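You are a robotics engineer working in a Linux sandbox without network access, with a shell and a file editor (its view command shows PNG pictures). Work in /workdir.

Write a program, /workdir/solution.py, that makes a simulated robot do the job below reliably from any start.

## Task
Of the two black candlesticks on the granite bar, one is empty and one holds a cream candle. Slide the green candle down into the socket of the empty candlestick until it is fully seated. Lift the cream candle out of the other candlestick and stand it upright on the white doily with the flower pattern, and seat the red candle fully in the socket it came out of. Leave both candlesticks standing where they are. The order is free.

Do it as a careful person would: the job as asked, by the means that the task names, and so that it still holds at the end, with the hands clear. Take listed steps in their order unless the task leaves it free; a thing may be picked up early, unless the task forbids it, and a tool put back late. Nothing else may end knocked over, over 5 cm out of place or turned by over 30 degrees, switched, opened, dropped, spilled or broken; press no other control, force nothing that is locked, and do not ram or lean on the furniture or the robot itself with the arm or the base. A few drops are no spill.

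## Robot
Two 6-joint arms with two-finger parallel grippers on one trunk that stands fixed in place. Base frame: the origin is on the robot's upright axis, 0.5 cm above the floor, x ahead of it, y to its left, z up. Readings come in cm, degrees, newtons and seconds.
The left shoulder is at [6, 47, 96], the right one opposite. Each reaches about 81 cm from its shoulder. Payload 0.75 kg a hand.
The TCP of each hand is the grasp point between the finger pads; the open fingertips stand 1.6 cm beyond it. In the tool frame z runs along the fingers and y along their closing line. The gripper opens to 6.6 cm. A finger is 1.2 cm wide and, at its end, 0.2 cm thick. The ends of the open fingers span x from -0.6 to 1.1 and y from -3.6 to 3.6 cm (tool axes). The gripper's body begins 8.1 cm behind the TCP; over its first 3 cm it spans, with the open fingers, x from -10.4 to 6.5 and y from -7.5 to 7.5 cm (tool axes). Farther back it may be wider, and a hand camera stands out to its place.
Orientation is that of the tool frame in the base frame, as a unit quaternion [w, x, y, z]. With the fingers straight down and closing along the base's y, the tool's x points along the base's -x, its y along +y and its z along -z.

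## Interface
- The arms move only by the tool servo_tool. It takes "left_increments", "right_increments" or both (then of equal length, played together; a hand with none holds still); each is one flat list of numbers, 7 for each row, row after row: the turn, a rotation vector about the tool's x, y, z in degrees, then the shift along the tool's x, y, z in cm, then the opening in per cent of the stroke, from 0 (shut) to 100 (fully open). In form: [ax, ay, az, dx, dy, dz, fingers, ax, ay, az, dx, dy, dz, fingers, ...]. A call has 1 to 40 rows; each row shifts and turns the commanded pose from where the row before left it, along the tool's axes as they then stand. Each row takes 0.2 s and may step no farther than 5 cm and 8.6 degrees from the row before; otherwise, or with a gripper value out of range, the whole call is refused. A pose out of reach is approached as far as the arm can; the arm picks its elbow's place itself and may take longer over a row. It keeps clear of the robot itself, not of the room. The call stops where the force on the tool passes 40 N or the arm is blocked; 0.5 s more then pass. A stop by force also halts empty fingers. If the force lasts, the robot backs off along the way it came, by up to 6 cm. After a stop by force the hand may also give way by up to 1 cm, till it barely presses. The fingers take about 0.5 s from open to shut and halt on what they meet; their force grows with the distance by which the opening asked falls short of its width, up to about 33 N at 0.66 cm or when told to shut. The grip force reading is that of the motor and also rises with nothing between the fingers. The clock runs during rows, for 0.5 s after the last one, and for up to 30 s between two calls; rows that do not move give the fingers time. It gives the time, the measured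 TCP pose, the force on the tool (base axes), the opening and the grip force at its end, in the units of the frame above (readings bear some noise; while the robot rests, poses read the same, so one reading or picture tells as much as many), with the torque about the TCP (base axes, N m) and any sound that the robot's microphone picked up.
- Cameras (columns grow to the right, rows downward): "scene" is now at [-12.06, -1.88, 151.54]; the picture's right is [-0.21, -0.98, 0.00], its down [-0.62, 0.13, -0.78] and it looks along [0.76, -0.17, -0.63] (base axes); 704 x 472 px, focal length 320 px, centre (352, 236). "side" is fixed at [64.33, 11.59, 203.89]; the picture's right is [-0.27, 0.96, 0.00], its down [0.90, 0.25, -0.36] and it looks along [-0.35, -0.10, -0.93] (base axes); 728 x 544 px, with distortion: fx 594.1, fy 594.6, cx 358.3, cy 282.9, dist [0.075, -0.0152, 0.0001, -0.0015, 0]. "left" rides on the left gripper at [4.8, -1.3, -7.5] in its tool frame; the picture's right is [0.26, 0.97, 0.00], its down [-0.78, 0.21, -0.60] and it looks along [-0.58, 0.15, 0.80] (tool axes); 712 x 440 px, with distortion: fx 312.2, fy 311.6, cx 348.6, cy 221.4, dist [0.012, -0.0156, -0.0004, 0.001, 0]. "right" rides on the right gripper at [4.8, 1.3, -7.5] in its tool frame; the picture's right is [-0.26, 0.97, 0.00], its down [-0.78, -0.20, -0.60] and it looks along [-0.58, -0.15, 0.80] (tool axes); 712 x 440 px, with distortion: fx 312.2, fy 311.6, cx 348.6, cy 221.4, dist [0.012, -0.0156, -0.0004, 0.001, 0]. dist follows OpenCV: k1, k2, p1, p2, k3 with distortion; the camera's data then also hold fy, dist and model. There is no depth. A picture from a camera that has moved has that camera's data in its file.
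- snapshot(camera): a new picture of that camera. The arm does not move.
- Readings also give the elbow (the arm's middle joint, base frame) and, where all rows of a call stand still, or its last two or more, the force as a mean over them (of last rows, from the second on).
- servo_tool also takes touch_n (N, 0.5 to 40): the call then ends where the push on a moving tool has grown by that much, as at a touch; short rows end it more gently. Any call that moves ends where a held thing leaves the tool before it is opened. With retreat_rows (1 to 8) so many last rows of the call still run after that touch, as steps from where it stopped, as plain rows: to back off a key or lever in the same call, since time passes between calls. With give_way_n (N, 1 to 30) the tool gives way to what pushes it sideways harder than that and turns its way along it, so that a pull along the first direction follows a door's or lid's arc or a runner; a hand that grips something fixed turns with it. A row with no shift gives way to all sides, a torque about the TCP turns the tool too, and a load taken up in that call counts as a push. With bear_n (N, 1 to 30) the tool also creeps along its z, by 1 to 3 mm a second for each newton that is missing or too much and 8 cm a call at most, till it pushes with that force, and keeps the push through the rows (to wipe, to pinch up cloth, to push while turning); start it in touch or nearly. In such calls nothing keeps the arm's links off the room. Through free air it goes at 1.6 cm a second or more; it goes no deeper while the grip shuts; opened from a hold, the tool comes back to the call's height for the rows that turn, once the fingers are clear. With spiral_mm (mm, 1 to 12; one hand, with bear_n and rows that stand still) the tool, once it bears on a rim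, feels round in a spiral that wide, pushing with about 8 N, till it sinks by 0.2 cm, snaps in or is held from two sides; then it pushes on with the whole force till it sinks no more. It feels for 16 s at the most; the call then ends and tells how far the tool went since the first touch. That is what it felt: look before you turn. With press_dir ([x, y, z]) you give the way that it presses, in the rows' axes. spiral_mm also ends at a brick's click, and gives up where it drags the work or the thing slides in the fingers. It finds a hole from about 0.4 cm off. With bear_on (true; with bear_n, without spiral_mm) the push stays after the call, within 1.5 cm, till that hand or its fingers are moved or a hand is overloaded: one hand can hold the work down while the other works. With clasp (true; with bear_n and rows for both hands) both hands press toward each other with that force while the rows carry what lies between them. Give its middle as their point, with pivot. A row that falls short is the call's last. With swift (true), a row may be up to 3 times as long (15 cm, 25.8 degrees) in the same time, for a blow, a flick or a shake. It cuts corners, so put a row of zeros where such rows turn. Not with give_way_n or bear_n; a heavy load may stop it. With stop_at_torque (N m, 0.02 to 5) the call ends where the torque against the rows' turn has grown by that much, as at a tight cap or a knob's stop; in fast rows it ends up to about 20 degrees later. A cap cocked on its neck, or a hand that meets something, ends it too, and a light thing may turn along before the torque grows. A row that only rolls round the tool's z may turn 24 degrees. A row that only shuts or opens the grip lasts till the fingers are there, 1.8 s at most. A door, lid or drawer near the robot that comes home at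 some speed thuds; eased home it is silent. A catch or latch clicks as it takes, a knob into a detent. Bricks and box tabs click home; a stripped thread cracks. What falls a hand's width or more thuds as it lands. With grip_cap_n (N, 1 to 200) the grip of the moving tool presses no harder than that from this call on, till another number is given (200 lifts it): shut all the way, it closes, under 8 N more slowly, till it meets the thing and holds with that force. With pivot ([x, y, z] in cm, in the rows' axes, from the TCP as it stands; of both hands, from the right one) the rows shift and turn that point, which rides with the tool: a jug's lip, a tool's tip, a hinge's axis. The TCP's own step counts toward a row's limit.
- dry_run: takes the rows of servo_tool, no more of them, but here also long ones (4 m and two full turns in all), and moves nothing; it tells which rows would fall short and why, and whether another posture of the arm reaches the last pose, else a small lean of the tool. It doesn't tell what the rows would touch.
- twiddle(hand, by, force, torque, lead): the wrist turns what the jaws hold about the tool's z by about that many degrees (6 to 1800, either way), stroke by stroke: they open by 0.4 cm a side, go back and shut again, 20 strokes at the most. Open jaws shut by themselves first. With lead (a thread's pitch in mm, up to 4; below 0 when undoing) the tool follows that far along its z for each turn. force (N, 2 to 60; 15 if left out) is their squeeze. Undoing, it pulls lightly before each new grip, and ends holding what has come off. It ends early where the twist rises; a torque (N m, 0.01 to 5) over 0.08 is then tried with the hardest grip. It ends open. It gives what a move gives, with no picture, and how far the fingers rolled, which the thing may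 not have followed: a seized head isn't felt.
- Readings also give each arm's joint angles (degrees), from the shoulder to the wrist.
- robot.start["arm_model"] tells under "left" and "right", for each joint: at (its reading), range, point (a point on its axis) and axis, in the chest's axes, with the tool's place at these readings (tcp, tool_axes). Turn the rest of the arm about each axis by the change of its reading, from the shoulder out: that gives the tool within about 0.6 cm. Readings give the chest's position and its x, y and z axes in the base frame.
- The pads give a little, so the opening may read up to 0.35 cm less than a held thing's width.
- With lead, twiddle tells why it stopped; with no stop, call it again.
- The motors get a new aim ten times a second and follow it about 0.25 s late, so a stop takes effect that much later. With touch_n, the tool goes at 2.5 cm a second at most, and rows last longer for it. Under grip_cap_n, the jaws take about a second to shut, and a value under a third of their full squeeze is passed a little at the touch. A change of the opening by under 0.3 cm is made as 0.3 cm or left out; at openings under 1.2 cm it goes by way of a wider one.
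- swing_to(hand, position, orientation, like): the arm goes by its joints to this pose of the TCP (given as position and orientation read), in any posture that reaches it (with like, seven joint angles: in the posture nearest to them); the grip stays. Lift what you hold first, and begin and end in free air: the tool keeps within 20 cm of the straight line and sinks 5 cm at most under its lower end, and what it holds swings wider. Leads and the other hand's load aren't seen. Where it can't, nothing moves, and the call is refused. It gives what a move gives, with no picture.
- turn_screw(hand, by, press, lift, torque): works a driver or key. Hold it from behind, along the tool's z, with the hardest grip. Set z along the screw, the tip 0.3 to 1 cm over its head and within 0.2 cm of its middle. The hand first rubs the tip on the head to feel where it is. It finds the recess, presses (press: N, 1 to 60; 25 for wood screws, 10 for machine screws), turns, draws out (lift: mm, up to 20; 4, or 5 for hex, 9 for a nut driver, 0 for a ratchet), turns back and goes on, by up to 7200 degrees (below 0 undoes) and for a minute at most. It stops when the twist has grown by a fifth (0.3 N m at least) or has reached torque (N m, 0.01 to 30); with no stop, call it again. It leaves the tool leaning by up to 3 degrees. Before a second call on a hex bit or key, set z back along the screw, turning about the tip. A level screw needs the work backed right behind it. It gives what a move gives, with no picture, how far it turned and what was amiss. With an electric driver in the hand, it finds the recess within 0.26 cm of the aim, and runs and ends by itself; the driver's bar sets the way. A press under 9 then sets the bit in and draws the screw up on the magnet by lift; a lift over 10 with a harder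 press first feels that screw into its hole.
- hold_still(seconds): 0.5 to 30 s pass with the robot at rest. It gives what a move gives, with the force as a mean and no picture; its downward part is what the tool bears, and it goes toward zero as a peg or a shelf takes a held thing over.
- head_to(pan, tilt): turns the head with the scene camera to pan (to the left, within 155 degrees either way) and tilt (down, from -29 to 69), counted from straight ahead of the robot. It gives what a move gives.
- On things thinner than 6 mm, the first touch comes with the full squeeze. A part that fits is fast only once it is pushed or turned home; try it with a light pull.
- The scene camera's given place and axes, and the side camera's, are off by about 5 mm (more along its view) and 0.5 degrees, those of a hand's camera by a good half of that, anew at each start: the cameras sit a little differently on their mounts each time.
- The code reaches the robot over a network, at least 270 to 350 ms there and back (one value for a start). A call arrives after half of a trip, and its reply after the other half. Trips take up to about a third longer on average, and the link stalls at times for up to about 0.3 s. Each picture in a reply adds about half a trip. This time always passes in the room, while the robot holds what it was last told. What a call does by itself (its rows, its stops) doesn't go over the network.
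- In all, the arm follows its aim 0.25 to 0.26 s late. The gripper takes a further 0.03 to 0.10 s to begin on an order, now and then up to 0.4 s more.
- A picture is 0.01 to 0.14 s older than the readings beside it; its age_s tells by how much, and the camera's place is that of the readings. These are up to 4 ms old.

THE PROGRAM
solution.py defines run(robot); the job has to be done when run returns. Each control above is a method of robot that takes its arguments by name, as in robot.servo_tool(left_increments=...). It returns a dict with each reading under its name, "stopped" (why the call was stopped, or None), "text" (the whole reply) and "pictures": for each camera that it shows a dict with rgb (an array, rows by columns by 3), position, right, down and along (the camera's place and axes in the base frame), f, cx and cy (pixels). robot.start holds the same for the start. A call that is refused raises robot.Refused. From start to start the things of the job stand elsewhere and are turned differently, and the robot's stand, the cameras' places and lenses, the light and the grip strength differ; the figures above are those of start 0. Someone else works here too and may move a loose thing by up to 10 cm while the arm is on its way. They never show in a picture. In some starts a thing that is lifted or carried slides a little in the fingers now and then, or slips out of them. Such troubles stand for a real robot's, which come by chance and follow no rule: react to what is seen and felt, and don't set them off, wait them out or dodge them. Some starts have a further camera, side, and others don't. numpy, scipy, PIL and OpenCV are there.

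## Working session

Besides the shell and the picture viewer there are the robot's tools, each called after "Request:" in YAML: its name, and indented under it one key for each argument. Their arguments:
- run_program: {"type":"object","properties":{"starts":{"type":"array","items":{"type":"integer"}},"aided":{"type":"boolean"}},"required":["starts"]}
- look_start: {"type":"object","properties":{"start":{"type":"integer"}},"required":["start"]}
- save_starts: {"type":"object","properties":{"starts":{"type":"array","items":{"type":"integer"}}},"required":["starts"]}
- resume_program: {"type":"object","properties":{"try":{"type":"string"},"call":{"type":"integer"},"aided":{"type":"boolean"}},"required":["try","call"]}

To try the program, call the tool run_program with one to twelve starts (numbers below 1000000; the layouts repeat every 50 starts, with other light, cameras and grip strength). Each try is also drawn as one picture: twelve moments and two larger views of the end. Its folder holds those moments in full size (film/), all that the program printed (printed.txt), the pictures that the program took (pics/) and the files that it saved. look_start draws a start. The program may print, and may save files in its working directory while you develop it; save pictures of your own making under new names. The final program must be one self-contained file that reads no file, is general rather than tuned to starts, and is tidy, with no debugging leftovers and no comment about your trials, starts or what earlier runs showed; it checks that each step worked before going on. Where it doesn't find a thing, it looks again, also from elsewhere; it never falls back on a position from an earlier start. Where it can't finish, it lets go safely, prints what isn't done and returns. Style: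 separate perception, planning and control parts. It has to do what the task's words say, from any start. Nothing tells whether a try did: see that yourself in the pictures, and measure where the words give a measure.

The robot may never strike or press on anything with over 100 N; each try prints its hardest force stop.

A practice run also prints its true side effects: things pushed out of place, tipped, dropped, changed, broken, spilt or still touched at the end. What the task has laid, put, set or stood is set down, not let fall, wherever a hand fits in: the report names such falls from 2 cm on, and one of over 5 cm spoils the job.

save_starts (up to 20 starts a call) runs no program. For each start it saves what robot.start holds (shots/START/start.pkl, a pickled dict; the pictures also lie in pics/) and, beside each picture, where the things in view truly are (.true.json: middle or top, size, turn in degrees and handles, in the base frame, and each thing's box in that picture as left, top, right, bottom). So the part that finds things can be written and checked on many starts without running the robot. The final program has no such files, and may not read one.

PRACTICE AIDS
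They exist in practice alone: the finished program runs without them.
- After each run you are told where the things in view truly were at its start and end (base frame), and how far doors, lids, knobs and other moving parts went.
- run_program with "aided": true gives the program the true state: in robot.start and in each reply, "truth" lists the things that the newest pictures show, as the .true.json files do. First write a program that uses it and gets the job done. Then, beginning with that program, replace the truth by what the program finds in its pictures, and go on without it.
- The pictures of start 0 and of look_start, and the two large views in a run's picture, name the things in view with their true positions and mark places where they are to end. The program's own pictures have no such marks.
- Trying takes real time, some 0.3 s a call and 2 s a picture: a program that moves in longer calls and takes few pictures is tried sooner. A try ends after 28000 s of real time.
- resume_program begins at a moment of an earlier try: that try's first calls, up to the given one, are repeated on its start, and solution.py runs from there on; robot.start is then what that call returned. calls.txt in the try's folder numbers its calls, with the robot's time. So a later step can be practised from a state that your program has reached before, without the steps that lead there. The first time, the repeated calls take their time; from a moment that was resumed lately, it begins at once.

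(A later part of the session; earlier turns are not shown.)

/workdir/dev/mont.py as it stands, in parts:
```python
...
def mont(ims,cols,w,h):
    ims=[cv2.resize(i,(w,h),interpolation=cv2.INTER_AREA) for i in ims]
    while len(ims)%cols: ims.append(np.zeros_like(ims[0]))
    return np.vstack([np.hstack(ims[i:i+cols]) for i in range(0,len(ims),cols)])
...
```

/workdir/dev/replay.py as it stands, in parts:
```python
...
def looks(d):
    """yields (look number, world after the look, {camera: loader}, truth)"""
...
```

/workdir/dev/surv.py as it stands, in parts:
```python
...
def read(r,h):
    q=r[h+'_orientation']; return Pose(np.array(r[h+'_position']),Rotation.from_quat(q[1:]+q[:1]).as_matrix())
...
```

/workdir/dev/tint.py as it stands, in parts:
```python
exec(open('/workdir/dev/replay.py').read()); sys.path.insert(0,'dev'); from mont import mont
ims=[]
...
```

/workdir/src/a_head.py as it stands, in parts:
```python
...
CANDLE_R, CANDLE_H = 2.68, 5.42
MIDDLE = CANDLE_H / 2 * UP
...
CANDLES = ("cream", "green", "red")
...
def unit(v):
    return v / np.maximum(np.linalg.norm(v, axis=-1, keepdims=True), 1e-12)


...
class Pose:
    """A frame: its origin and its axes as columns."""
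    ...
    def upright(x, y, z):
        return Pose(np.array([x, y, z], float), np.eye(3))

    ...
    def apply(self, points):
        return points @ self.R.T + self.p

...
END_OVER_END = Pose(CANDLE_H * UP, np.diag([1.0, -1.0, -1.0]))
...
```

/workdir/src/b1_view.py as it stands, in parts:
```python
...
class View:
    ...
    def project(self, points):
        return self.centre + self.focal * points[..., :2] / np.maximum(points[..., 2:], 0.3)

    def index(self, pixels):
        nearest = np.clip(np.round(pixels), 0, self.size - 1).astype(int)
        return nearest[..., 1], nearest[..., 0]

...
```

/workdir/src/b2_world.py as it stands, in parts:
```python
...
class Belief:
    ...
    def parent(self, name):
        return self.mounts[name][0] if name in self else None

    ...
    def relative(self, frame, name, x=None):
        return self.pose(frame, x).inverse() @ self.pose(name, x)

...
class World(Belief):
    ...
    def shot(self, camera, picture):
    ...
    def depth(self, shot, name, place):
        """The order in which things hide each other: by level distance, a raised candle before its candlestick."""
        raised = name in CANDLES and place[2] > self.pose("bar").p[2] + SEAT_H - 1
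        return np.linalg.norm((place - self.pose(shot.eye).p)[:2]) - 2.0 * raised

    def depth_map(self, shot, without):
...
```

```bash
cd /workdir && cat src/d_control.py src/z_dev.py dev/build.sh dev/replay.py
```

```text
# -------------------------------------------------------------------- control

class Setback(Exception):
    """A step didn't go as planned."""


def tool_reading(reply, side):
    w, x, y, z = reply[side + "_orientation"]
    return Pose(np.array(reply[side + "_position"], float), Rotation.from_quat([x, y, z, w]).as_matrix())


class Arm:
    """Moves one hand to true poses. Each joint's command leads it by the slack that friction leaves."""

    def __init__(self, robot, world, side):
        self.robot, self.world, self.side, self.link = robot, world, side, world.links[side]
        self.command = tool_reading(robot.start, side)
        self.bias, self.ways = np.zeros(6), np.zeros(6)
        self.fingers = 100.0
        self.note(robot.start)

    @property
    def pose(self):
        return self.world.pose(self.side)

    @property
    def holding(self):
        return self.fingers == 0 and self.world.openings[self.side] > 4.0

    def note(self, reply):
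        for side, link in self.world.links.items():
            self.world.note_arm(side, link.joints(tool_reading(reply, side)), reply[side + "_grip_width"])

    def send(self, aims):
        held, steps = self.holding, in_steps([self.command, *aims], 4.5, 8.0)
        for first in range(0, len(steps) - 1, 40):
            batch = steps[first:first + 41]
            changes = [before.inverse() @ after for before, after in zip(batch, batch[1:])]
            rows = [[*np.degrees(rotation_vector(change.R)), *change.p, self.fingers] for change in changes]
            reply = self.robot.servo_tool(**{self.side + "_increments": np.ravel(rows).tolist()})
            self.note(reply)
            self.command = batch[-1]
            if reply["stopped"]:
                self.command = tool_reading(reply, self.side)
                self.bias -= self.lead(self.pose)
                raise Setback(reply["stopped"])
        if held and self.fingers == 0 and not self.holding:
            raise Setback("the candle left the fingers")

    def lead(self, pose):
        reach = np.linalg.norm((pose.p - self.link.shoulder)[:2])
        slack = np.array([0.06, 0.021 * reach, 0.38, 0.2, 0.13, 0.1])
        return self.bias + np.radians(self.ways * slack - [0, 0.021 * reach, 0, 0, 0, 0])

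    def aim(self, before, joints):
        """The command that takes the true joints from one set of angles on to another."""
        self.ways = np.where(abs(joints - before) > np.radians(0.04), np.sign(joints - before), self.ways)
        offsets = self.world.x[self.world.slots[self.side]]
        return self.link.pose(joints - offsets + self.lead(self.link.pose(joints)))

    def move(self, poses, cm=2.0, learn=0.7):
        """Goes through poses by straight lines, cm a row, and learns from what it falls short."""
        joints = [self.link.joints(step) for step in in_steps([self.pose, *poses], cm, 2.5 * cm)]
        aims = [self.aim(before, after) for before, after in zip(joints, joints[1:])]
        self.send(aims + aims[-1:])
        self.bias += learn * np.clip(joints[-1] - self.link.joints(self.pose), -0.03, 0.03)

    def nudge(self, turns, rows=1):
        """Turns the joints on from their present command, so that its errors carry over unchanged."""
        joints, lead = self.link.joints(self.pose), self.lead(self.pose)
        self.aim(joints, joints + turns)
        command = self.link.joints(self.command) + self.lead(self.pose) - lead
        self.send([self.link.pose(command + turns * min(k / rows, 1)) for k in range(1, rows + 2)])

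    def trim(self, point, shift):
        """Shifts a point of the tool a little on the level, by the joints that have little friction."""
        joints, easy = self.link.joints(self.pose), np.eye(6)[[0, 3, 4]]
        levers = [(self.link.pose(joints + 1e-3 * turn).apply(point) - self.pose.apply(point)) / 1e-3 for turn in easy]
        rows = np.vstack([np.transpose(levers) * [[1], [1], [0.2]], 2.0 * np.eye(3)])
        self.nudge(np.linalg.lstsq(rows, np.r_[shift * [1, 1, 0.2], 0, 0, 0], rcond=None)[0] @ easy)

    def sink(self, cm):
        self.nudge(self.link.joints(self.pose.shifted(-cm * UP)) - self.link.joints(self.pose), 1 + int(cm / 0.25))

    def bring(self, point, place, within, cm=0.6):
        """Brings a point of the tool to a place without turning the tool, and corrects what is left."""
        for _ in range(7):
            shift = place - self.pose.apply(point)
            if abs(shift[2]) > 0.3 or np.linalg.norm(shift[:2]) > 0.5:
                self.move([self.pose.shifted(shift)], cm)
            elif np.linalg.norm(shift[:2]) > within:
                self.trim(point, shift)
            else:
                return
        if np.linalg.norm(place - self.pose.apply(point)) > 0.7:
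            raise Setback("the hand doesn't get to its place")

    def touch_down(self, most):
        """Sinks in short steps until the hand stops following, then takes the push off again."""
        start = self.pose.p[2]
        for depth in np.arange(0.4, most + 0.4, 0.4):
            eased = self.command
            self.sink(0.4)
            if self.pose.p[2] > start - depth + 0.3:
                self.send([eased])
                return
        raise Setback("nothing bears the candle")

    def grip(self, shut):
        self.fingers = 0.0 if shut else 100.0
        self.send([self.command] * 3)


class Job:
    """Carries out the steps and checks each of them."""
    SLANTS = np.radians([46, 46, 46, 46, 36, 54, 40, 50])

    def __init__(self, robot):
        self.robot = robot
        self.world = World({side: Linkage(side, robot.start) for side in SIDES})
        self.arms = {side: Arm(robot, self.world, side) for side in SIDES}
        self.room_cameras = [camera for camera in ("scene", "side") if camera in robot.start["pictures"]]
        self.targets = {}

    def shoot(self, *cameras):
        return [self.world.shot(camera, self.robot.snapshot(camera=camera)["pictures"][camera]) for camera in cameras]

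    def look(self, *cameras, need=()):
        """Updates the world from new pictures, which have to show the things named in need."""
        seen = self.world.track(self.shoot(*cameras), need)
        for name in need:
            if name not in seen:
                if self.world.parent(name) not in SIDES:
                    self.world.lose(name)
                raise Setback(f"{name}: not seen where it should be")
        return seen

    def survey(self, names):
        """Finds those of the named things that are missing, from more and more viewpoints."""
        world = self.world
        if world.missing(names):
            world.survey(self.shoot(*self.room_cameras))
        for k in range(3):
            for arm in self.arms.values():
                if world.missing(names) and not arm.holding:
                    self.make_way(arm.side)
                    self.attempt(self.travel, arm, vantages(arm.link)[k])
                    shots = self.shoot(arm.side, *self.room_cameras)
                    world.track(shots)
                    world.survey(shots)

    def travel(self, arm, end, short=0.0):
        """Goes by a clear way toward a pose, and halts short of it by that many cm."""
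        risk, poses = Router(self.world, arm.side).route(arm.pose, end)
        if risk > TOO_RISKY:
            raise Setback(f"no clear way for the {arm.side} hand")
        if short:
            poses = list(takewhile(lambda pose: np.linalg.norm(pose.p - end.p) > short, in_steps(poses, 1.9, 4.9)))
        arm.move(poses)

    def make_way(self, side=None):
        """Parks the hands, but for one side's."""
        for arm in self.arms.values():
            if arm.side != side and np.linalg.norm(arm.pose.p - vantages(arm.link)[0].p) > 16:
                self.travel(arm, vantages(arm.link)[0])

    def pick(self, colour, plan):
        world, arm = self.world, self.arms[plan.side]

        def grasp(back):
            pose = world.pose(colour)
            turn = turn_between(plan.source.R[:, 2], pose.R[:, 2])
            if np.linalg.norm(pose.p - plan.source.p) > 2.0 or np.linalg.norm(turn) > np.radians(25):
                raise Setback(f"the {colour} candle isn't as planned for")
            R = rotation(turn) @ plan.take
            return Pose(grip_point(pose, R) - back * R[:, 2], R)

        if np.linalg.norm(arm.pose.p - grasp(STAND_OFF).p) > 21:
            self.travel(arm, grasp(STAND_OFF), short=10)
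            self.look(arm.side, "scene")
        self.travel(arm, grasp(STAND_OFF))
        self.look(arm.side, need=[colour])
        arm.move([grasp(4.5)], 1.0)
        self.look(arm.side, need=[colour])
        arm.bring(TCP, grasp(4.0).p, 0.2)
        arm.bring(TCP, grasp(-0.2).p, 0.3)
        self.look(arm.side)
        arm.bring(TCP, grasp(-0.2).p, 0.2)
        arm.grip(True)
        if not arm.holding:
            raise Setback(f"the fingers missed the {colour} candle")
        from_bar = world.parent(colour) == "bar"
        world.hold(colour, arm.side)
        start, width = arm.pose, world.openings[arm.side]
        for height in (0.7, 2.0, LIFT):
            arm.move([start.shifted(height * UP)], 0.5)
        is_firm = colour in self.look(arm.side) and abs(world.openings[arm.side] - width) < 0.3
        if from_bar and not is_firm:
            arm.touch_down(LIFT + 1)
            arm.grip(False)
            raise Setback(f"the {colour} candle is slipping")

    def goal(self, plan):
        if plan.support not in STICKS:
            return plan.goal.p
        seat = self.world.pose(plan.support).apply(SEAT_H * UP)
        if np.linalg.norm(seat - plan.goal.p) > 2.0:
            raise Setback("the candlestick isn't where it was")
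        return seat

    def offset(self, colour, plan):
        return self.world.pose(colour).p - self.goal(plan)

    def poise(self, colour, plan):
        """Sets the candle straight, just over its goal, and names what the hand's camera sees from there."""
        arm = self.arms[plan.side]
        arm.move([carrying_pose(self.world, colour, plan, self.goal(plan) + 3.0 * UP)], 0.5)
        arm.sink(max(self.offset(colour, plan)[2] - 2.3, 0.3))
        return self.look(arm.side, need=[colour])

    def carry(self, colour, plan):
        """Brings the candle over its goal, and tells whether it is seen in the fingers."""
        self.travel(self.arms[plan.side], carrying_pose(self.world, colour, plan, self.goal(plan) + LIFT * UP))
        return colour in self.look(plan.side, "scene")

    def line_up(self, colour, plan):
        """Centres the candle over the socket while it sinks to just above the rim. Tells whether it is there."""
        arm = self.arms[plan.side]
        for _ in range(10):
            offset = self.offset(colour, plan)
            if np.linalg.norm(offset[:2]) > 0.7 or offset[2] < RIM_H - SEAT_H:
                break
            if np.linalg.norm(offset[:2]) > 0.11:
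                arm.trim(self.world.relative(arm.side, colour).p, -offset * [1, 1, 0])
            elif offset[2] > 2.1:
                arm.sink(offset[2] - 1.8)
            else:
                self.look(arm.side, need=[colour])
                if np.linalg.norm(self.offset(colour, plan)[:2]) < 0.16:
                    break
        return np.linalg.norm(self.offset(colour, plan)[:2]) < 0.25

    def seat(self, colour, plan):
        """Lines the candle up with the socket and slides it down to the bottom."""
        world, arm, stick = self.world, self.arms[plan.side], plan.support
        if not (bearing(plan.put)[1] > SHALLOW and self.carry(colour, plan) and stick in self.poise(colour, plan)):
            self.travel(arm, Router(world, arm.side).safest(socket_viewpoints(self.goal(plan), plan.put)))
            self.look(arm.side, *self.room_cameras, need=[colour, stick])
            self.carry(colour, plan)
            self.poise(colour, plan)
        for _ in range(3):
            if self.line_up(colour, plan):
                arm.sink(max(self.offset(colour, plan)[2] - 0.7, 0.1))
                arm.touch_down(2.0)
                self.look(arm.side)
                if is_seated(world, colour, stick):
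                    return
            self.poise(colour, plan)
        raise Setback(f"the {colour} candle catches on the socket's rim")

    def put(self, colour, plan):
        world, arm = self.world, self.arms[plan.side]
        if plan.support in STICKS:
            self.seat(colour, plan)
        else:
            if self.carry(colour, plan):
                self.poise(colour, plan)
                arm.sink(max(self.offset(colour, plan)[2] - 0.9, 0.1))
            arm.touch_down(self.offset(colour, plan)[2] + 2.0)
        arm.grip(False)
        world.rest(colour, plan.support, world.pose(colour).apply(MIDDLE), 0.5, plan.goal.R[:, 2])
        arm.move([arm.pose.shifted(-STAND_OFF * arm.pose.R[:, 2])], 0.8)
        self.look(arm.side, need=[colour])

    def transfer(self, colour, plan):
        self.make_way(plan.side)
        if self.world.parent(colour) != plan.side:
            self.pick(colour, plan)
        self.put(colour, plan)

    def attempt(self, step, *arguments):
        """Runs a step and tells whether it worked."""
        try:
            step(*arguments)
            return True
        except (Setback, self.robot.Refused) as setback:
            print("Setback:", setback)
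            return False

    def recover(self):
        """Opens fingers that are shut on nothing, and looks for what they have lost."""
        for arm in self.arms.values():
            colour = self.world.load(arm.side)
            if colour and not arm.holding:
                self.world.lose(colour)
            if not arm.holding and (colour or arm.fingers == 0):
                arm.grip(False)
                self.travel(arm, vantages(arm.link)[0])
                shots = self.shoot(arm.side, *self.room_cameras)
                self.world.track(shots)
                self.world.survey(shots)

    def is_done(self, colour):
        if self.world.missing((colour, self.targets[colour])) or colour in self.world.fallen:
            return False
        if self.targets[colour] == "doily":
            return self.world.parent(colour) == "bar" and stands_on_doily(self.world, colour)
        return self.world.parent(colour) == self.targets[colour] and is_seated(self.world, colour, self.targets[colour])

    def place(self, colour):
        """Brings a candle to its target. If that keeps failing, sets it down on the bar."""
        world, target = self.world, self.targets[colour]
        needed = (colour, *STICKS, "doily")
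        for slant in self.SLANTS:
            self.attempt(self.survey, needed)
            if self.is_done(colour) or world.missing(needed) or world.load(target) not in (None, colour):
                break
            plan, was_held = plan_transfer(world, colour, target, slant), world.parent(colour) in SIDES
            if plan.cost > TOO_RISKY:
                print(f"For now there is no safe way to handle the {colour} candle.")
                break
            if not self.attempt(self.transfer, colour, plan):
                self.attempt(self.recover)
                if was_held:
                    self.set_aside(colour)
        self.set_aside(colour)

    def set_aside(self, colour):
        for slant in self.SLANTS[:3]:
            if self.world.parent(colour) in SIDES:
                if not self.attempt(self.transfer, colour, plan_transfer(self.world, colour, "bar", slant)):
                    self.attempt(self.recover)

    def inspect(self):
        """Takes the hands away and looks over the result."""
        self.make_way()
        shots = self.shoot(*SIDES, *self.room_cameras)
        self.world.find_bar_and_doily(shots)
        seen = self.world.track(shots)
        for colour in CANDLES:
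            if colour in self.world and colour not in seen and self.world.tint_share(shots, colour) < 0.5:
                self.world.lose(colour)

    def run(self):
        world = self.world
        self.attempt(self.survey, world.missing())
        if world.missing(("cream", *STICKS, "doily")):
            print("Nothing is done. Not found:", ", ".join(world.missing()))
            return
        full = world.parent("cream")
        self.targets = {"green": STICKS[1 - STICKS.index(full)], "cream": "doily", "red": full}
        for _ in range(3):
            for colour in CANDLES:
                self.place(colour)
            if self.attempt(self.inspect) and all(map(self.is_done, CANDLES)):
                print("Done: the green and red candles are seated and the cream one stands on the doily.")
                return
        undone = [f"the {colour} candle isn't in its place" for colour in CANDLES if not self.is_done(colour)]
        print("Not done:", "; ".join(undone) or "the hands aren't back at rest")


def run(robot):
    Job(robot).run()


# ---- development wrapper
_run = run
def run(robot):
    import pickle, traceback, time, builtins
    np.set_printoptions(precision=2, suppress=True, linewidth=200)
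    log = []; out = open('dev.txt', 'w'); S = dict(truth=robot.start.get('truth'), n=0, calls=0, clock=0)
    def say(*a): builtins.print(*a, file=out, flush=True)
    def loud(*a): say('##', *a); builtins.print('[%d]' % S['calls'], *a)
    globals()['print'] = loud
    def slim(r):
        r = dict(r); r.pop('text', None)
        r['pictures'] = {c: {k: v for k, v in p.items() if k != 'rgb'} for c, p in (r.get('pictures') or {}).items()}
        if 'truth' in r: r['truth'] = [t for t in r['truth'] if 'magnet' not in t['name']]
        return r
    class Spy:
        Refused = robot.Refused
        start = robot.start if not NOSIDE else {**robot.start, 'pictures': {c: p for c, p in robot.start['pictures'].items() if c != 'side'}}
        def __getattr__(self, name):
            def call(**k):
                r = getattr(robot, name)(**k); S['calls'] += 1
                log.append((name, k, slim(r))); S['truth'] = r.get('truth'); S['clock'] = r.get('clock', S['clock'])
                extra = [l for l in r.get('text', '').split('\n') if 'heard' in l.lower()]
                if extra: loud('SOUND', extra)
                for h in SIDES:
                    if h + '_wrist_force' in r: S[h] = np.linalg.norm(r[h + '_wrist_force'])
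                return r
            return call
    def wrap(owner, name, after):
        f = owner[name] if isinstance(owner, dict) else getattr(owner, name)
        def g(*a, **k):
            r = f(*a, **k); after(r, *a, **k); return r
        owner.__setitem__(name, g) if isinstance(owner, dict) else setattr(owner, name, g)
    Q = []
    wrap(World, 'match', lambda q, w, shot, name: q is not None and Q.append('%s/%s %.2f' % (name[:2], shot.eye[:2], q)))
    def tracked(seen, w, shots, *a, **k):
        say('LOOK %d call %d t=%.0f' % (S['n'], S['calls'], S['clock']), ', '.join(Q[:24])); Q.clear()
        if S['truth']:
            e = []
            for n in w.things():
                P = w.pose(n); p = P.apply((SEAT_H if n in STICKS else 2.75) * UP)
                T = [t for t in S['truth'] if t['name'] == ('candlestick socket' if n in STICKS else 'votive candle')]
                if not T: continue
                t = min(T, key=lambda t: np.linalg.norm(t.get('top', t.get('centre')) - p))
                e.append('%s%s' % (n[:2], p - t.get('top', t.get('centre'))) + (' tilt %.0f/%d' % (np.degrees(np.arccos(min(1, P.R[2, 2]))), t['tilt']) if n in CANDLES and (w.parent(n) != 'bar' or t['tilt'] or P.R[2, 2] < 0.9) else ''))
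            for c in CANDLES:
                if w.parent(c) in SIDES:
                    C = [np.array(t['centre']) for t in S['truth'] if t['name'] == 'votive candle']; K = [np.array(t['top']) for t in S['truth'] if t['name'] == 'candlestick socket']
                    if C and K:
                        C = min(C, key=lambda p: np.linalg.norm(p - w.pose(c).p)); K = min(K, key=lambda p: np.linalg.norm(p - C))
                        if np.linalg.norm((C - K)[:2]) < 2: e.append('TRUE%s' % (C - K - 2.75 * UP))
            say('     err', ' '.join(e), [(t['centre'], t['tilt']) for t in S['truth'] if t['name'] == 'votive candle'] if w.missing() else '')
        for n in CANDLES:
            if w.parent(n) in SIDES:
                r = w.relative(n, w.parent(n)); say('     held', r.p, 'pitch %.1f roll %.1f' % tuple(np.degrees(np.arcsin(-r.R[2, :0:-1]))), [w.relative(s, n).p - SEAT_H * UP for s in STICKS if s in w and np.linalg.norm(w.relative(s, n).p[:2]) < 3])
            elif w.parent(n) in STICKS and n in (seen or ()): say('     seated', n, w.relative(w.parent(n), n).p - SEAT_H * UP)
        for sh in shots:
            v = sh.view; im = np.uint8((v.tone * 15.9).clip(0, 255))[:, :, ::-1].copy(); im[~sh.free, 0] = 150
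            for n in w.things():
                for p in v.outline(Body(n, w.relative(sh.eye, n)), w.depth_map(sh, n) > w.depth(sh, n, w.pose(n).p))[1]:
                    cv2.circle(im, tuple(np.round(p * 4).astype(int).tolist()), 4, (0, 255, 255) if seen is None or n in seen else (0, 0, 255), -1, shift=2)
            im = im[v.MARGIN:-v.MARGIN, v.MARGIN:-v.MARGIN]
            cv2.imwrite('o%03d_%s.jpg' % (S['n'], sh.eye[:2]), im[::-1, ::-1] if sh.eye[0] in 'lr' else im)
        log.append(('state', S['n'], (w.x.copy(), w.P.astype(float), {n: (m[0], m[1].p, m[1].R) for n, m in w.mounts.items()}, dict(w.joints), dict(w.openings)))); S['n'] += 1
    wrap(World, 'track', tracked); wrap(World, 'survey', tracked)
    wrap(Arm, 'move', lambda r, a, poses, *x, **k: say('   move', S['calls'], a.side[0], len(poses), 'to', poses[-1].p.round(1), 'off', a.pose.p - poses[-1].p, ''.join('-0+'[int(b) + 1] for b in a.ways), 'F%.0f' % S[a.side]))
    wrap(Arm, 'trim', lambda r, a, point, shift: say('   trim', S['calls'], shift, off(a)))
    def off(a): return [a.world.relative(s, n).p - SEAT_H * UP for n in [a.world.load(a.side)] for s in STICKS if n and s in a.world and np.linalg.norm(a.world.relative(s, n).p[:2]) < 3] or a.pose.p
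    wrap(Arm, 'sink', lambda r, a, cm: say('   sink', S['calls'], '%.2f' % cm, off(a), ''.join('-0+'[int(b) + 1] for b in a.ways), 'F%.0f' % S[a.side]))
    wrap(Job, 'poise', lambda *a: say('   poised'))
    wrap(Arm, 'grip', lambda r, a, shut: say('   grip', shut, a.world.openings[a.side]))
    hp = lambda R: np.degrees([np.arctan2(-R[0, 1], R[1, 1]), np.arctan2(-R[2, 2], -R[2, 0])]).round()
    wrap(globals(), 'plan_transfer', lambda p, w, c, *a, **k: say('PLAN', c, p.side, 'cost %.2f' % p.cost, hp(p.take), hp(p.put), p.support, p.goal.p, 'axes', p.source.R[:, 2], p.goal.R[:, 2]))
    wrap(Router, 'route', lambda r, ro, *a, **k: say('   route', 'inset %.0f' % min(ro.world.inset(p.p) for p in r[1]) if ro.load is not None else '', 'risk %.2f' % r[0]))
    if INJECT:
        rnd = np.random.default_rng(int(robot.start['pictures']['scene']['rgb'].sum()) + INJECT)
        due = {c: (rnd.uniform(0.05, 0.8), rnd.uniform(5, 35)) for c in rnd.choice(CANDLES, 2, replace=False)}
        plain = Arm.move
        def faulty(a, poses, *x, **k):
            c = a.world.load(a.side)
            if c in due and len(poses) > 4:
                share, tilt = due.pop(c); way = in_steps([a.pose, *poses], 1.9, 4.9); n = 1 + int(share * len(way))
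                plain(a, way[:n] + [way[n].twisted(np.r_[0, 0, 0, np.radians(tilt) * unit(way[n].R @ np.r_[0, 0.5 * rnd.standard_normal(), rnd.standard_normal()])], way[n].p)])
                a.fingers = 100.0; a.send([a.command] * 2); a.grip(True); plain(a, [way[n]])
                raise Setback('INJECTED drop of %s at %s' % (c, way[n].p.round()))
            plain(a, poses, *x, **k)
        Arm.move = faulty
    log.append(('start', {}, slim(robot.start)))
    t0 = time.process_time()
    try:
        _run(Spy())
    except Exception:
        loud(traceback.format_exc())
        raise
    finally:
        loud('end t=%.0f cpu=%.0f' % (S['clock'], time.process_time() - t0))
        pickle.dump(log, open('log.pkl', 'wb'))
cd /workdir; cat src/a_head.py src/b1_view.py src/b2_world.py src/c_plan.py src/d_control.py > solution.py
if [ "$1" != final ]; then cat src/z_dev.py >> solution.py; echo "NOSIDE, INJECT = ${1:-0}, ${2:-0}" >> solution.py; fi
python3 -c "import solution"; rm -rf __pycache__; wc -l solution.py
import sys,glob,json,pickle,os
from PIL import Image
SRC=''.join(open('/workdir/src/'+f).read() for f in['a_head.py','b1_view.py','b2_world.py','c_plan.py'])
for a,b in json.loads(os.environ.get('SUB','[]')): assert a in SRC,a; SRC=SRC.replace(a,b)
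exec(SRC)
cv2.setNumThreads(1)
np.set_printoptions(precision=2,suppress=True,linewidth=200)
def looks(d):
    """yields (look number, world after the look, {camera: loader}, truth)"""
    WH={}; log=pickle.load(open(d+'/log.pkl','rb')); st=log[0][2]; k=0; pics={}; fresh=True; truth=None
    files=sorted(f for f in glob.glob(d+'/pics/*.png') if not os.path.basename(f).startswith('000'))
    for name,a,r in log[1:]:
        if name=='snapshot':
            if fresh: pics={}; fresh=False
            f=files[k]; k+=1; assert a['camera'] in os.path.basename(f)
            pics[a['camera']]=(lambda f=f,p=r['pictures'][a['camera']]:{**p,'rgb':np.array(Image.open(f).convert('RGB'))}); truth=r.get('truth')
        elif name=='state':
            fresh=True; w=World({h:Linkage(h,st) for h in SIDES})
            if len(r[0])!=len(w.x): return
            w.whites=WH; w.x,w.P=r[0].copy(),r[1].copy(); w.mounts={n:(m[0],Pose(m[1],m[2])) for n,m in r[2].items()}; w.joints,w.openings=r[3],r[4]
            yield a,w,pics,truth
def overlay(w,sh,names=None):
    v=sh.view; im=np.uint8((v.tone**2).clip(0,255))[:,:,::-1].copy(); im[~sh.free,0]=150
    for n in names if names is not None else w.things():
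        if n in w:
          for p in v.outline(Body(n,w.relative(sh.eye,n)),w.depth_map(sh,n)>w.depth(sh,n,w.pose(n).p))[1][::2]:
            cv2.circle(im,tuple(np.round(p*4).astype(int).tolist()),4,(0,0,255),-1,shift=2)
    im=im[v.MARGIN:-v.MARGIN,v.MARGIN:-v.MARGIN]
    return (im[::-1,::-1] if sh.eye[0] in 'lr' else im).copy()
```

```bash
cd /workdir && ls runs | tr '\n' ' ' && grep -n "tilt" runs/015_start21/dev.txt | grep -o "^[0-9]*:\|gr\[[^]]*\] tilt [0-9/]*" | paste -sd' ' | cut -c1-3000; grep -n "PLAN\|##\|LOOK" runs/015_start21/dev.txt | cut -c1-170 | head -70
```

```text
003_start0 004_start0 005_start2 005_start4 005_start7 005_start8 006_start7 007_start7 008_start7 009_start0 009_start2 009_start7 010_start1 010_start10 010_start3 010_start4 010_start5 010_start6 010_start8 010_start9 011_start0 012_start0 012_start15 012_start17 012_start29 013_start11 013_start15 013_start17 013_start27 014_start11 014_start12 014_start13 014_start14 014_start15 014_start16 015_start18 015_start19 015_start20 015_start21 2: 7: 12: 16: 21: 28: 33: 38: 72: gr[-0.3   0.11  0.2 ] tilt 0/0 84: gr[-0.23  0.07  0.15] tilt 90/90 89: gr[-0.25  0.07  0.16] tilt 90/90 93: gr[-0.24  0.05  0.17] tilt 90/90 96: gr[-0.25  0.05  0.19] tilt 90/90 100: gr[-0.35  0.04  0.23] tilt 90/90 106: gr[-0.39  0.09  0.22] tilt 89/90 111: gr[-0.38 -0.04  0.22] tilt 1/179 116: gr[-0.27 -0.02  0.18] tilt 0/180 121: gr[-0.33 -0.02  0.14] tilt 0/180 128: gr[-0.26 -0.06  0.12] tilt 0/179 133: gr[-0.24  0.    0.1 ] tilt 1/180 141: gr[-0.26  0.03  0.11] tilt 1/180 146: gr[-0.25  0.05  0.12] tilt 1/180 149: gr[-0.24  0.06  0.13] tilt 1/180 153: gr[-0.24  0.07  0.13] tilt 1/180 159: gr[-0.24  0.07  0.12] tilt 1/180 168: gr[-0.22  0.06  0.13] tilt 1/180 171: gr[-0.22  0.07  0.13] tilt 1/180 176: gr[-0.22  0.07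  0.13] tilt 1/180 181: gr[-0.19  0.11  0.15] tilt 1/180 187: gr[-0.19  0.11  0.15] tilt 1/180 190: gr[-0.19  0.12  0.15] tilt 1/180 195: gr[-0.19  0.12  0.15] tilt 1/180 201: gr[-0.19  0.12  0.15] tilt 1/180 206: gr[-0.2   0.1   0.16] tilt 1/180 212: gr[-0.2   0.11  0.17] tilt 1/180 221: gr[-0.2   0.11  0.17] tilt 1/180 229: gr[-0.19  0.1   0.16] tilt 1/180 235: gr[-0.21  0.11  0.18] tilt 1/180 241: gr[-0.21  0.09  0.17] tilt 0/180
1:LOOK 0 call 2 t=0 gr/sc 0.80, gr/si 0.70, gr/sc 0.79, gr/si 0.70, gr/sc 0.72, gr/si 0.70, gr/sc 0.80, gr/si 0.70, gr/sc 0.80, gr/si 0.70, fi/sc 0.68, fi/si 0.45, fi/sc 
3:PLAN cream right cost 0.43 [48. 38.] [30. 38.] bar [ 72.06 -17.57  86.85] axes [0. 0. 1.] [0. 0. 1.]
6:LOOK 1 call 5 t=12 se/ri 0.55, se/sc 0.78, fi/ri 0.62, fi/sc 0.75, re/ri 0.79, re/sc 0.81, cr/sc 0.76, gr/sc 0.85
11:LOOK 2 call 7 t=18 fi/ri 0.69, cr/ri 0.81, se/ri 0.69
15:LOOK 3 call 9 t=21 cr/ri 0.85, se/ri 0.72, fi/ri 0.70
20:LOOK 4 call 12 t=26 se/ri 0.58, cr/ri 0.49
27:LOOK 5 call 17 t=33 cr/ri 0.68, fi/ri 0.71, se/ri 0.56
32:LOOK 6 call 20 t=41 cr/ri 0.70, fi/sc 0.75, se/sc 0.76, gr/sc 0.84, re/sc 0.81
37:LOOK 7 call 23 t=46 cr/ri 0.68
47:LOOK 8 call 31 t=61 cr/ri 0.66
49:PLAN green left cost 0.06 [-30.  38.] [-36.  38.] first candlestick [ 55.84  14.46 111.87] axes [0. 0. 1.] [0. 0. 1.]
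54:LOOK 9 call 35 t=74 fi/le 0.74, fi/sc 0.75, se/le 0.55, se/sc 0.79, gr/le 0.85, gr/sc 0.84, re/sc 0.82, cr/sc 0.00, cr/sc 0.00, cr/sc 0.22, cr/sc 0.00, cr/sc 0.14
58:LOOK 10 call 37 t=80 se/le 0.65, gr/le 0.66, fi/le 0.77, cr/le 0.72, re/le 0.54
61:LOOK 11 call 39 t=83 gr/le 0.63, se/le 0.62, fi/le 0.67, cr/le 0.69, re/le 0.00, re/le 0.00, re/le 0.00, re/le 0.00
65:LOOK 12 call 42 t=88 gr/le 0.66, se/le 0.69, fi/le 0.60
71:LOOK 13 call 47 t=96 gr/le 0.60, se/le 0.61, fi/le 0.59
76:## SOUND ['heard: thud']
77:## Setback: the candle left the fingers
81:LOOK 14 call 55 t=112 fi/le 0.55, fi/sc 0.76, fi/si 0.53, se/sc 0.76, se/si 0.51, cr/le 0.31, cr/sc 0.00, cr/si 0.58, re/le 0.69, re/sc 0.82, re/si 0.50
83:LOOK 15 call 55 t=112 gr/le 0.64, gr/sc 0.71, gr/si 0.80, gr/le 0.39, gr/sc 0.06, gr/si 0.03, gr/le 0.43, gr/sc 0.07, gr/si 0.03, gr/le 0.32, gr/sc 0.67, gr/si 0.75, g
85:PLAN green left cost 1.61 [ 96. 128.] [-36.  38.] first candlestick [ 55.76  14.11 111.98] axes [-0.1   0.99 -0.  ] [0. 0. 1.]
88:LOOK 16 call 58 t=129 se/sc 0.76, gr/le 0.82, gr/sc 0.72, fi/sc 0.78, re/sc 0.82, cr/sc 0.00, cr/sc 0.00, cr/sc 0.26, cr/sc 0.00
92:LOOK 17 call 60 t=135 gr/le 0.87, se/le 0.03, se/le 0.10, se/le 0.13, se/le 0.10
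95:LOOK 18 call 62 t=139 gr/le 0.78, se/le 0.08
99:LOOK 19 call 65 t=144 gr/le 0.74, se/le 0.37
105:LOOK 20 call 70 t=151 gr/le 0.83, se/le 0.52
110:LOOK 21 call 74 t=163 fi/le 0.71, fi/sc 0.74, gr/le 0.82, gr/sc 0.00, se/sc 0.78, re/sc 0.82, cr/sc 0.00, cr/sc 0.00, cr/sc 0.28, cr/sc 0.18, cr/sc 0.22
115:LOOK 22 call 77 t=168 gr/le 0.84, fi/le 0.72
120:LOOK 23 call 79 t=171 fi/le 0.67, gr/le 0.86, cr/le 0.00, cr/le 0.09
127:LOOK 24 call 85 t=180 fi/le 0.64, gr/le 0.86
132:LOOK 25 call 88 t=186 gr/le 0.76, fi/le 0.71, cr/le 0.00, cr/le 0.09, cr/le 0.08
135:PLAN red right cost 0.02 [54. 46.] [48. 46.] second candlestick [ 42.93  -8.26 112.02] axes [0. 0. 1.] [0. 0. 1.]
140:LOOK 26 call 92 t=197 se/ri 0.71, se/sc 0.78, fi/ri 0.66, fi/sc 0.74, re/ri 0.81, re/sc 0.82, gr/ri 0.71, gr/sc 0.71, cr/ri 0.62, cr/sc 0.00
145:LOOK 27 call 94 t=203 re/ri 0.84, se/ri 0.44, cr/ri 0.73
148:LOOK 28 call 96 t=206 re/ri 0.78, se/ri 0.40, cr/ri 0.00
152:LOOK 29 call 99 t=210 re/ri 0.73, se/ri 0.00, se/ri 0.11, se/ri 0.16, se/ri 0.17
158:LOOK 30 call 104 t=219 re/ri 0.73, cr/ri 0.69
163:## Setback: the candle left the fingers
167:LOOK 31 call 112 t=236 se/ri 0.59, se/sc 0.77, se/si 0.50, fi/ri 0.75, fi/sc 0.75, fi/si 0.53, gr/ri 0.55, gr/sc 0.70, gr/si 0.83, cr/ri 0.68, cr/sc 0.00, cr/si 0.59
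170:LOOK 32 call 112 t=236 re/ri 0.66, re/sc 0.73, re/si 0.61, re/ri 0.54, re/sc 0.18, re/si 0.18, re/ri 0.26, re/sc 0.25, re/si 0.19, re/ri 0.51, re/sc 0.17, re/si 0.18,
172:PLAN red right cost 3.90 [-78. 130.] [45. 40.] bar [34.08 10.08 89.62] axes [ 0.  0. -1.] [ 0.71  0.71 -0.  ]
175:LOOK 33 call 115 t=252 se/sc 0.77, fi/sc 0.74, re/ri 0.75, re/sc 0.74, gr/sc 0.70, cr/sc 0.00, cr/sc 0.00, cr/sc 0.29, cr/sc 0.17, cr/sc 0.20
180:LOOK 34 call 117 t=258 re/ri 0.66, se/ri 0.55, cr/ri 0.46
182:## Setback: the red candle isn't as planned for
183:PLAN red right cost 0.02 [42. 50.] [48. 50.] second candlestick [ 43.02  -8.18 112.05] axes [0. 0. 1.] [0. 0. 1.]
186:LOOK 35 call 119 t=266 re/ri 0.77, cr/ri 0.76, se/ri 0.00, se/ri 0.12, se/ri 0.15
189:LOOK 36 call 121 t=270 re/ri 0.74, cr/ri 0.73
194:LOOK 37 call 125 t=276 re/ri 0.71, cr/ri 0.64
200:LOOK 38 call 130 t=284 re/ri 0.73
205:LOOK 39 call 133 t=292 fi/ri 0.75, fi/sc 0.75, se/ri 0.50, se/sc 0.77, re/ri 0.66, gr/sc 0.70, cr/ri 0.65, cr/sc 0.00
211:LOOK 40 call 136 t=297 re/ri 0.72, fi/ri 0.00, se/ri 0.56, cr/ri 0.64
220:LOOK 41 call 142 t=305 re/ri 0.64, se/ri 0.58, fi/ri 0.71, cr/ri 0.59
228:LOOK 42 call 149 t=315 se/ri 0.58, re/ri 0.75, gr/ri 0.60, cr/ri 0.57
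234:LOOK 43 call 152 t=321 fi/ri 0.73, re/ri 0.82, se/ri 0.64, gr/ri 0.64, cr/ri 0.70
240:LOOK 44 call 157 t=327 fi/le 0.56, fi/ri 0.66, fi/sc 0.75, fi/si 0.55, se/ri 0.61, se/sc 0.78, se/si 0.47, gr/le 0.72, gr/ri 0.51, gr/sc 0.71, gr/si 0.84, re/ri 0.53,
244:## Done: the green and red candles are seated and the cream one stands on the doily.
245:## end t=327 cpu=55
```

```bash
cd /workdir && cat dev/ov.py && python3 dev/ov.py runs/015_start21 15,16,17,19,20,22,25 3
```

```text
import sys,glob,cv2,os,numpy as np; sys.path.insert(0,'/workdir/dev'); from mont import mont
d=sys.argv[1]; idx=eval('np.r_[%s]'%sys.argv[2]); ims=[]
for i in idx:
    for f in sorted(glob.glob('%s/o%03d_*.jpg'%(d,i))):
        im=cv2.imread(f); cv2.putText(im,os.path.basename(f)[1:-4],(10,30),0,1,(0,255,0),2); ims.append(im)
c=int(sys.argv[3]) if len(sys.argv)>3 else 3
cv2.imwrite('/workdir/dev/m.png',mont(ims,c,1440//c,890//c))
```

View /workdir/dev/m.png

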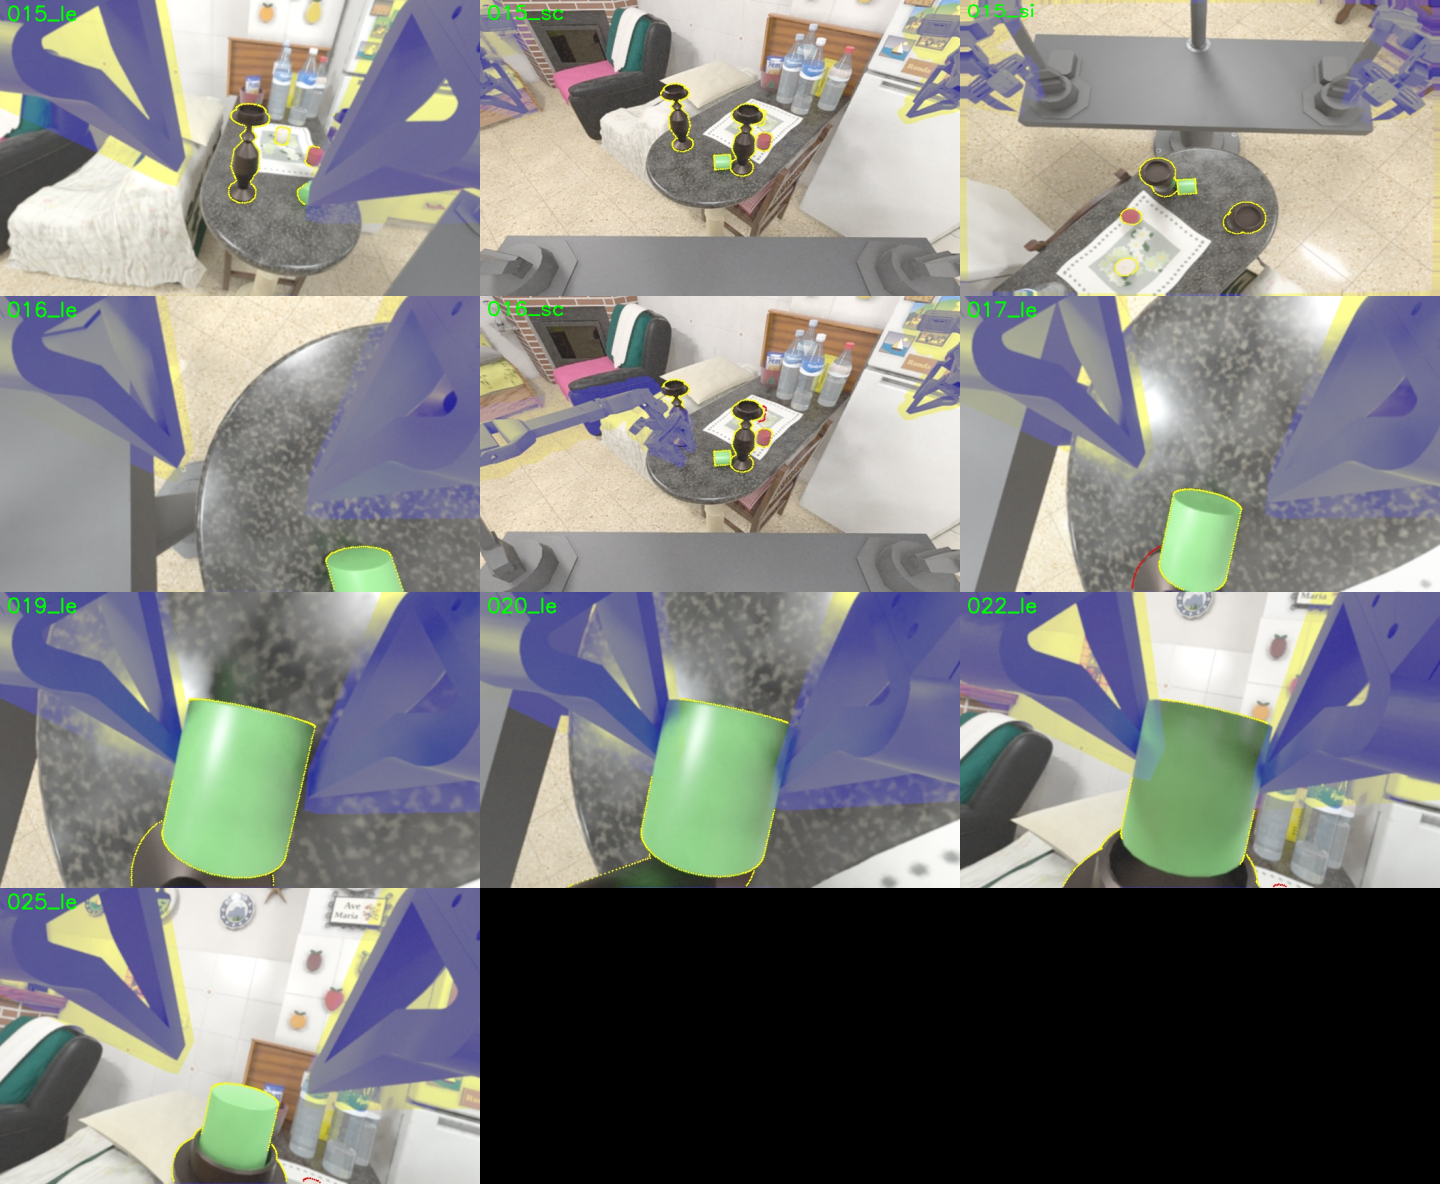

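```bash
cd /workdir && cat > dev/wick.py <<'E'
exec(open('/workdir/dev/replay.py').read())
out=[]
for d in sys.argv[2:]:
    for n,w,pics,truth in looks(d):
        for cam,load in pics.items():
            sh=None
            for c in CANDLES:
                if c not in w or not truth: continue
                T=[t for t in truth if t['name']=='votive candle']
                if not T: continue
                t=min(T,key=lambda t:np.linalg.norm(t['centre']-w.pose(c).apply(MIDDLE)))
                if np.linalg.norm(t['centre']-w.pose(c).apply(MIDDLE))>2: continue
                if cam+' camera' not in w: continue
                pose=w.relative(cam+' camera',c)
                top=pose.apply(MIDDLE)@pose.R[:,2]<0
                end=pose@(Pose.upright(0,0,CANDLE_H) if top else Pose(np.zeros(3),END_OVER_END.R))
                if end.p[2]<3 or abs(end.p[0]/end.p[2])>1.2 or abs(end.p[1]/end.p[2])>0.8: continue
                sh=sh or w.shot(cam,load())
                v=sh.view; facing=-unit(end.p)@end.R[:,2]; res=v.focal[0]/np.linalg.norm(end.p)
                up=(w.pose(sh.eye).R@end.R[:,2])[2]
                label=None if abs(t['tilt']-90)<45 else (up>0)==(t['tilt']<45)
                # patch in the plane through the end's middle that faces the camera
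                a=unit(np.cross(end.R[:,2],end.p)); b=unit(np.cross(end.p,a))
                g=np.mgrid[3:-3:-0.075,-3:3:0.075]; P=end.p+g[0][...,None]*b+g[1][...,None]*a
                px=np.float32(v.project(P)); patch=cv2.remap(v.tone,px,None,cv2.INTER_LINEAR)
                clear=w.depth_map(sh,c)[v.index(px)]>w.depth(sh,c,w.pose(c).p)
                if clear[30:50,30:50].mean()<0.3: continue
                out.append(dict(d=d,n=n,cam=cam,c=c,facing=facing,res=res,label=label,patch=patch,clear=clear,parent=w.parent(c),top=top))
pickle.dump(out,open(sys.argv[1],'wb')); print(len(out))
E
(python3 dev/wick.py /tmp/w1.pkl runs/010_start{1,3,4,5,6,8} runs/012_start* runs/013_start{11,27} & python3 dev/wick.py /tmp/w2.pkl runs/014_start* runs/015_start*; wait) 2>&1 | tail
```

```text
539
1124
```

```bash
cd /workdir && cat > dev/wick2.py <<'E'
import pickle,cv2,numpy as np,sys
sys.path.insert(0,'dev'); from mont import mont
D=pickle.load(open('/tmp/w1.pkl','rb'))+pickle.load(open('/tmp/w2.pkl','rb'))
r=np.random.default_rng(1)
def show(L,f='dev/m.png',cols=14):
    ims=[]
    for e in L:
        im=np.uint8((e['patch']**2).clip(0,255))[:,:,::-1].copy(); im[~e['clear'],0]=160
        im=cv2.resize(im,(100,100)); cv2.putText(im,'%s %.2f %.0f'%(e['cam'][:2],e['facing'],e['res']),(1,10),0,0.38,(0,0,255),1); cv2.putText(im,str(e['label'])[0]+e.get('txt',''),(1,95),0,0.38,(255,0,0),1); ims.append(im)
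    cv2.imwrite(f,mont(ims,cols,100,100))
if __name__=='__main__':
    L=[D[i] for i in r.choice(len(D),140,replace=False)]
    L.sort(key=lambda e:(round(np.log(e['res'])*1.5),e['facing']))
    show(L)
E
python3 dev/wick2.py
```

```text
(no output)
```

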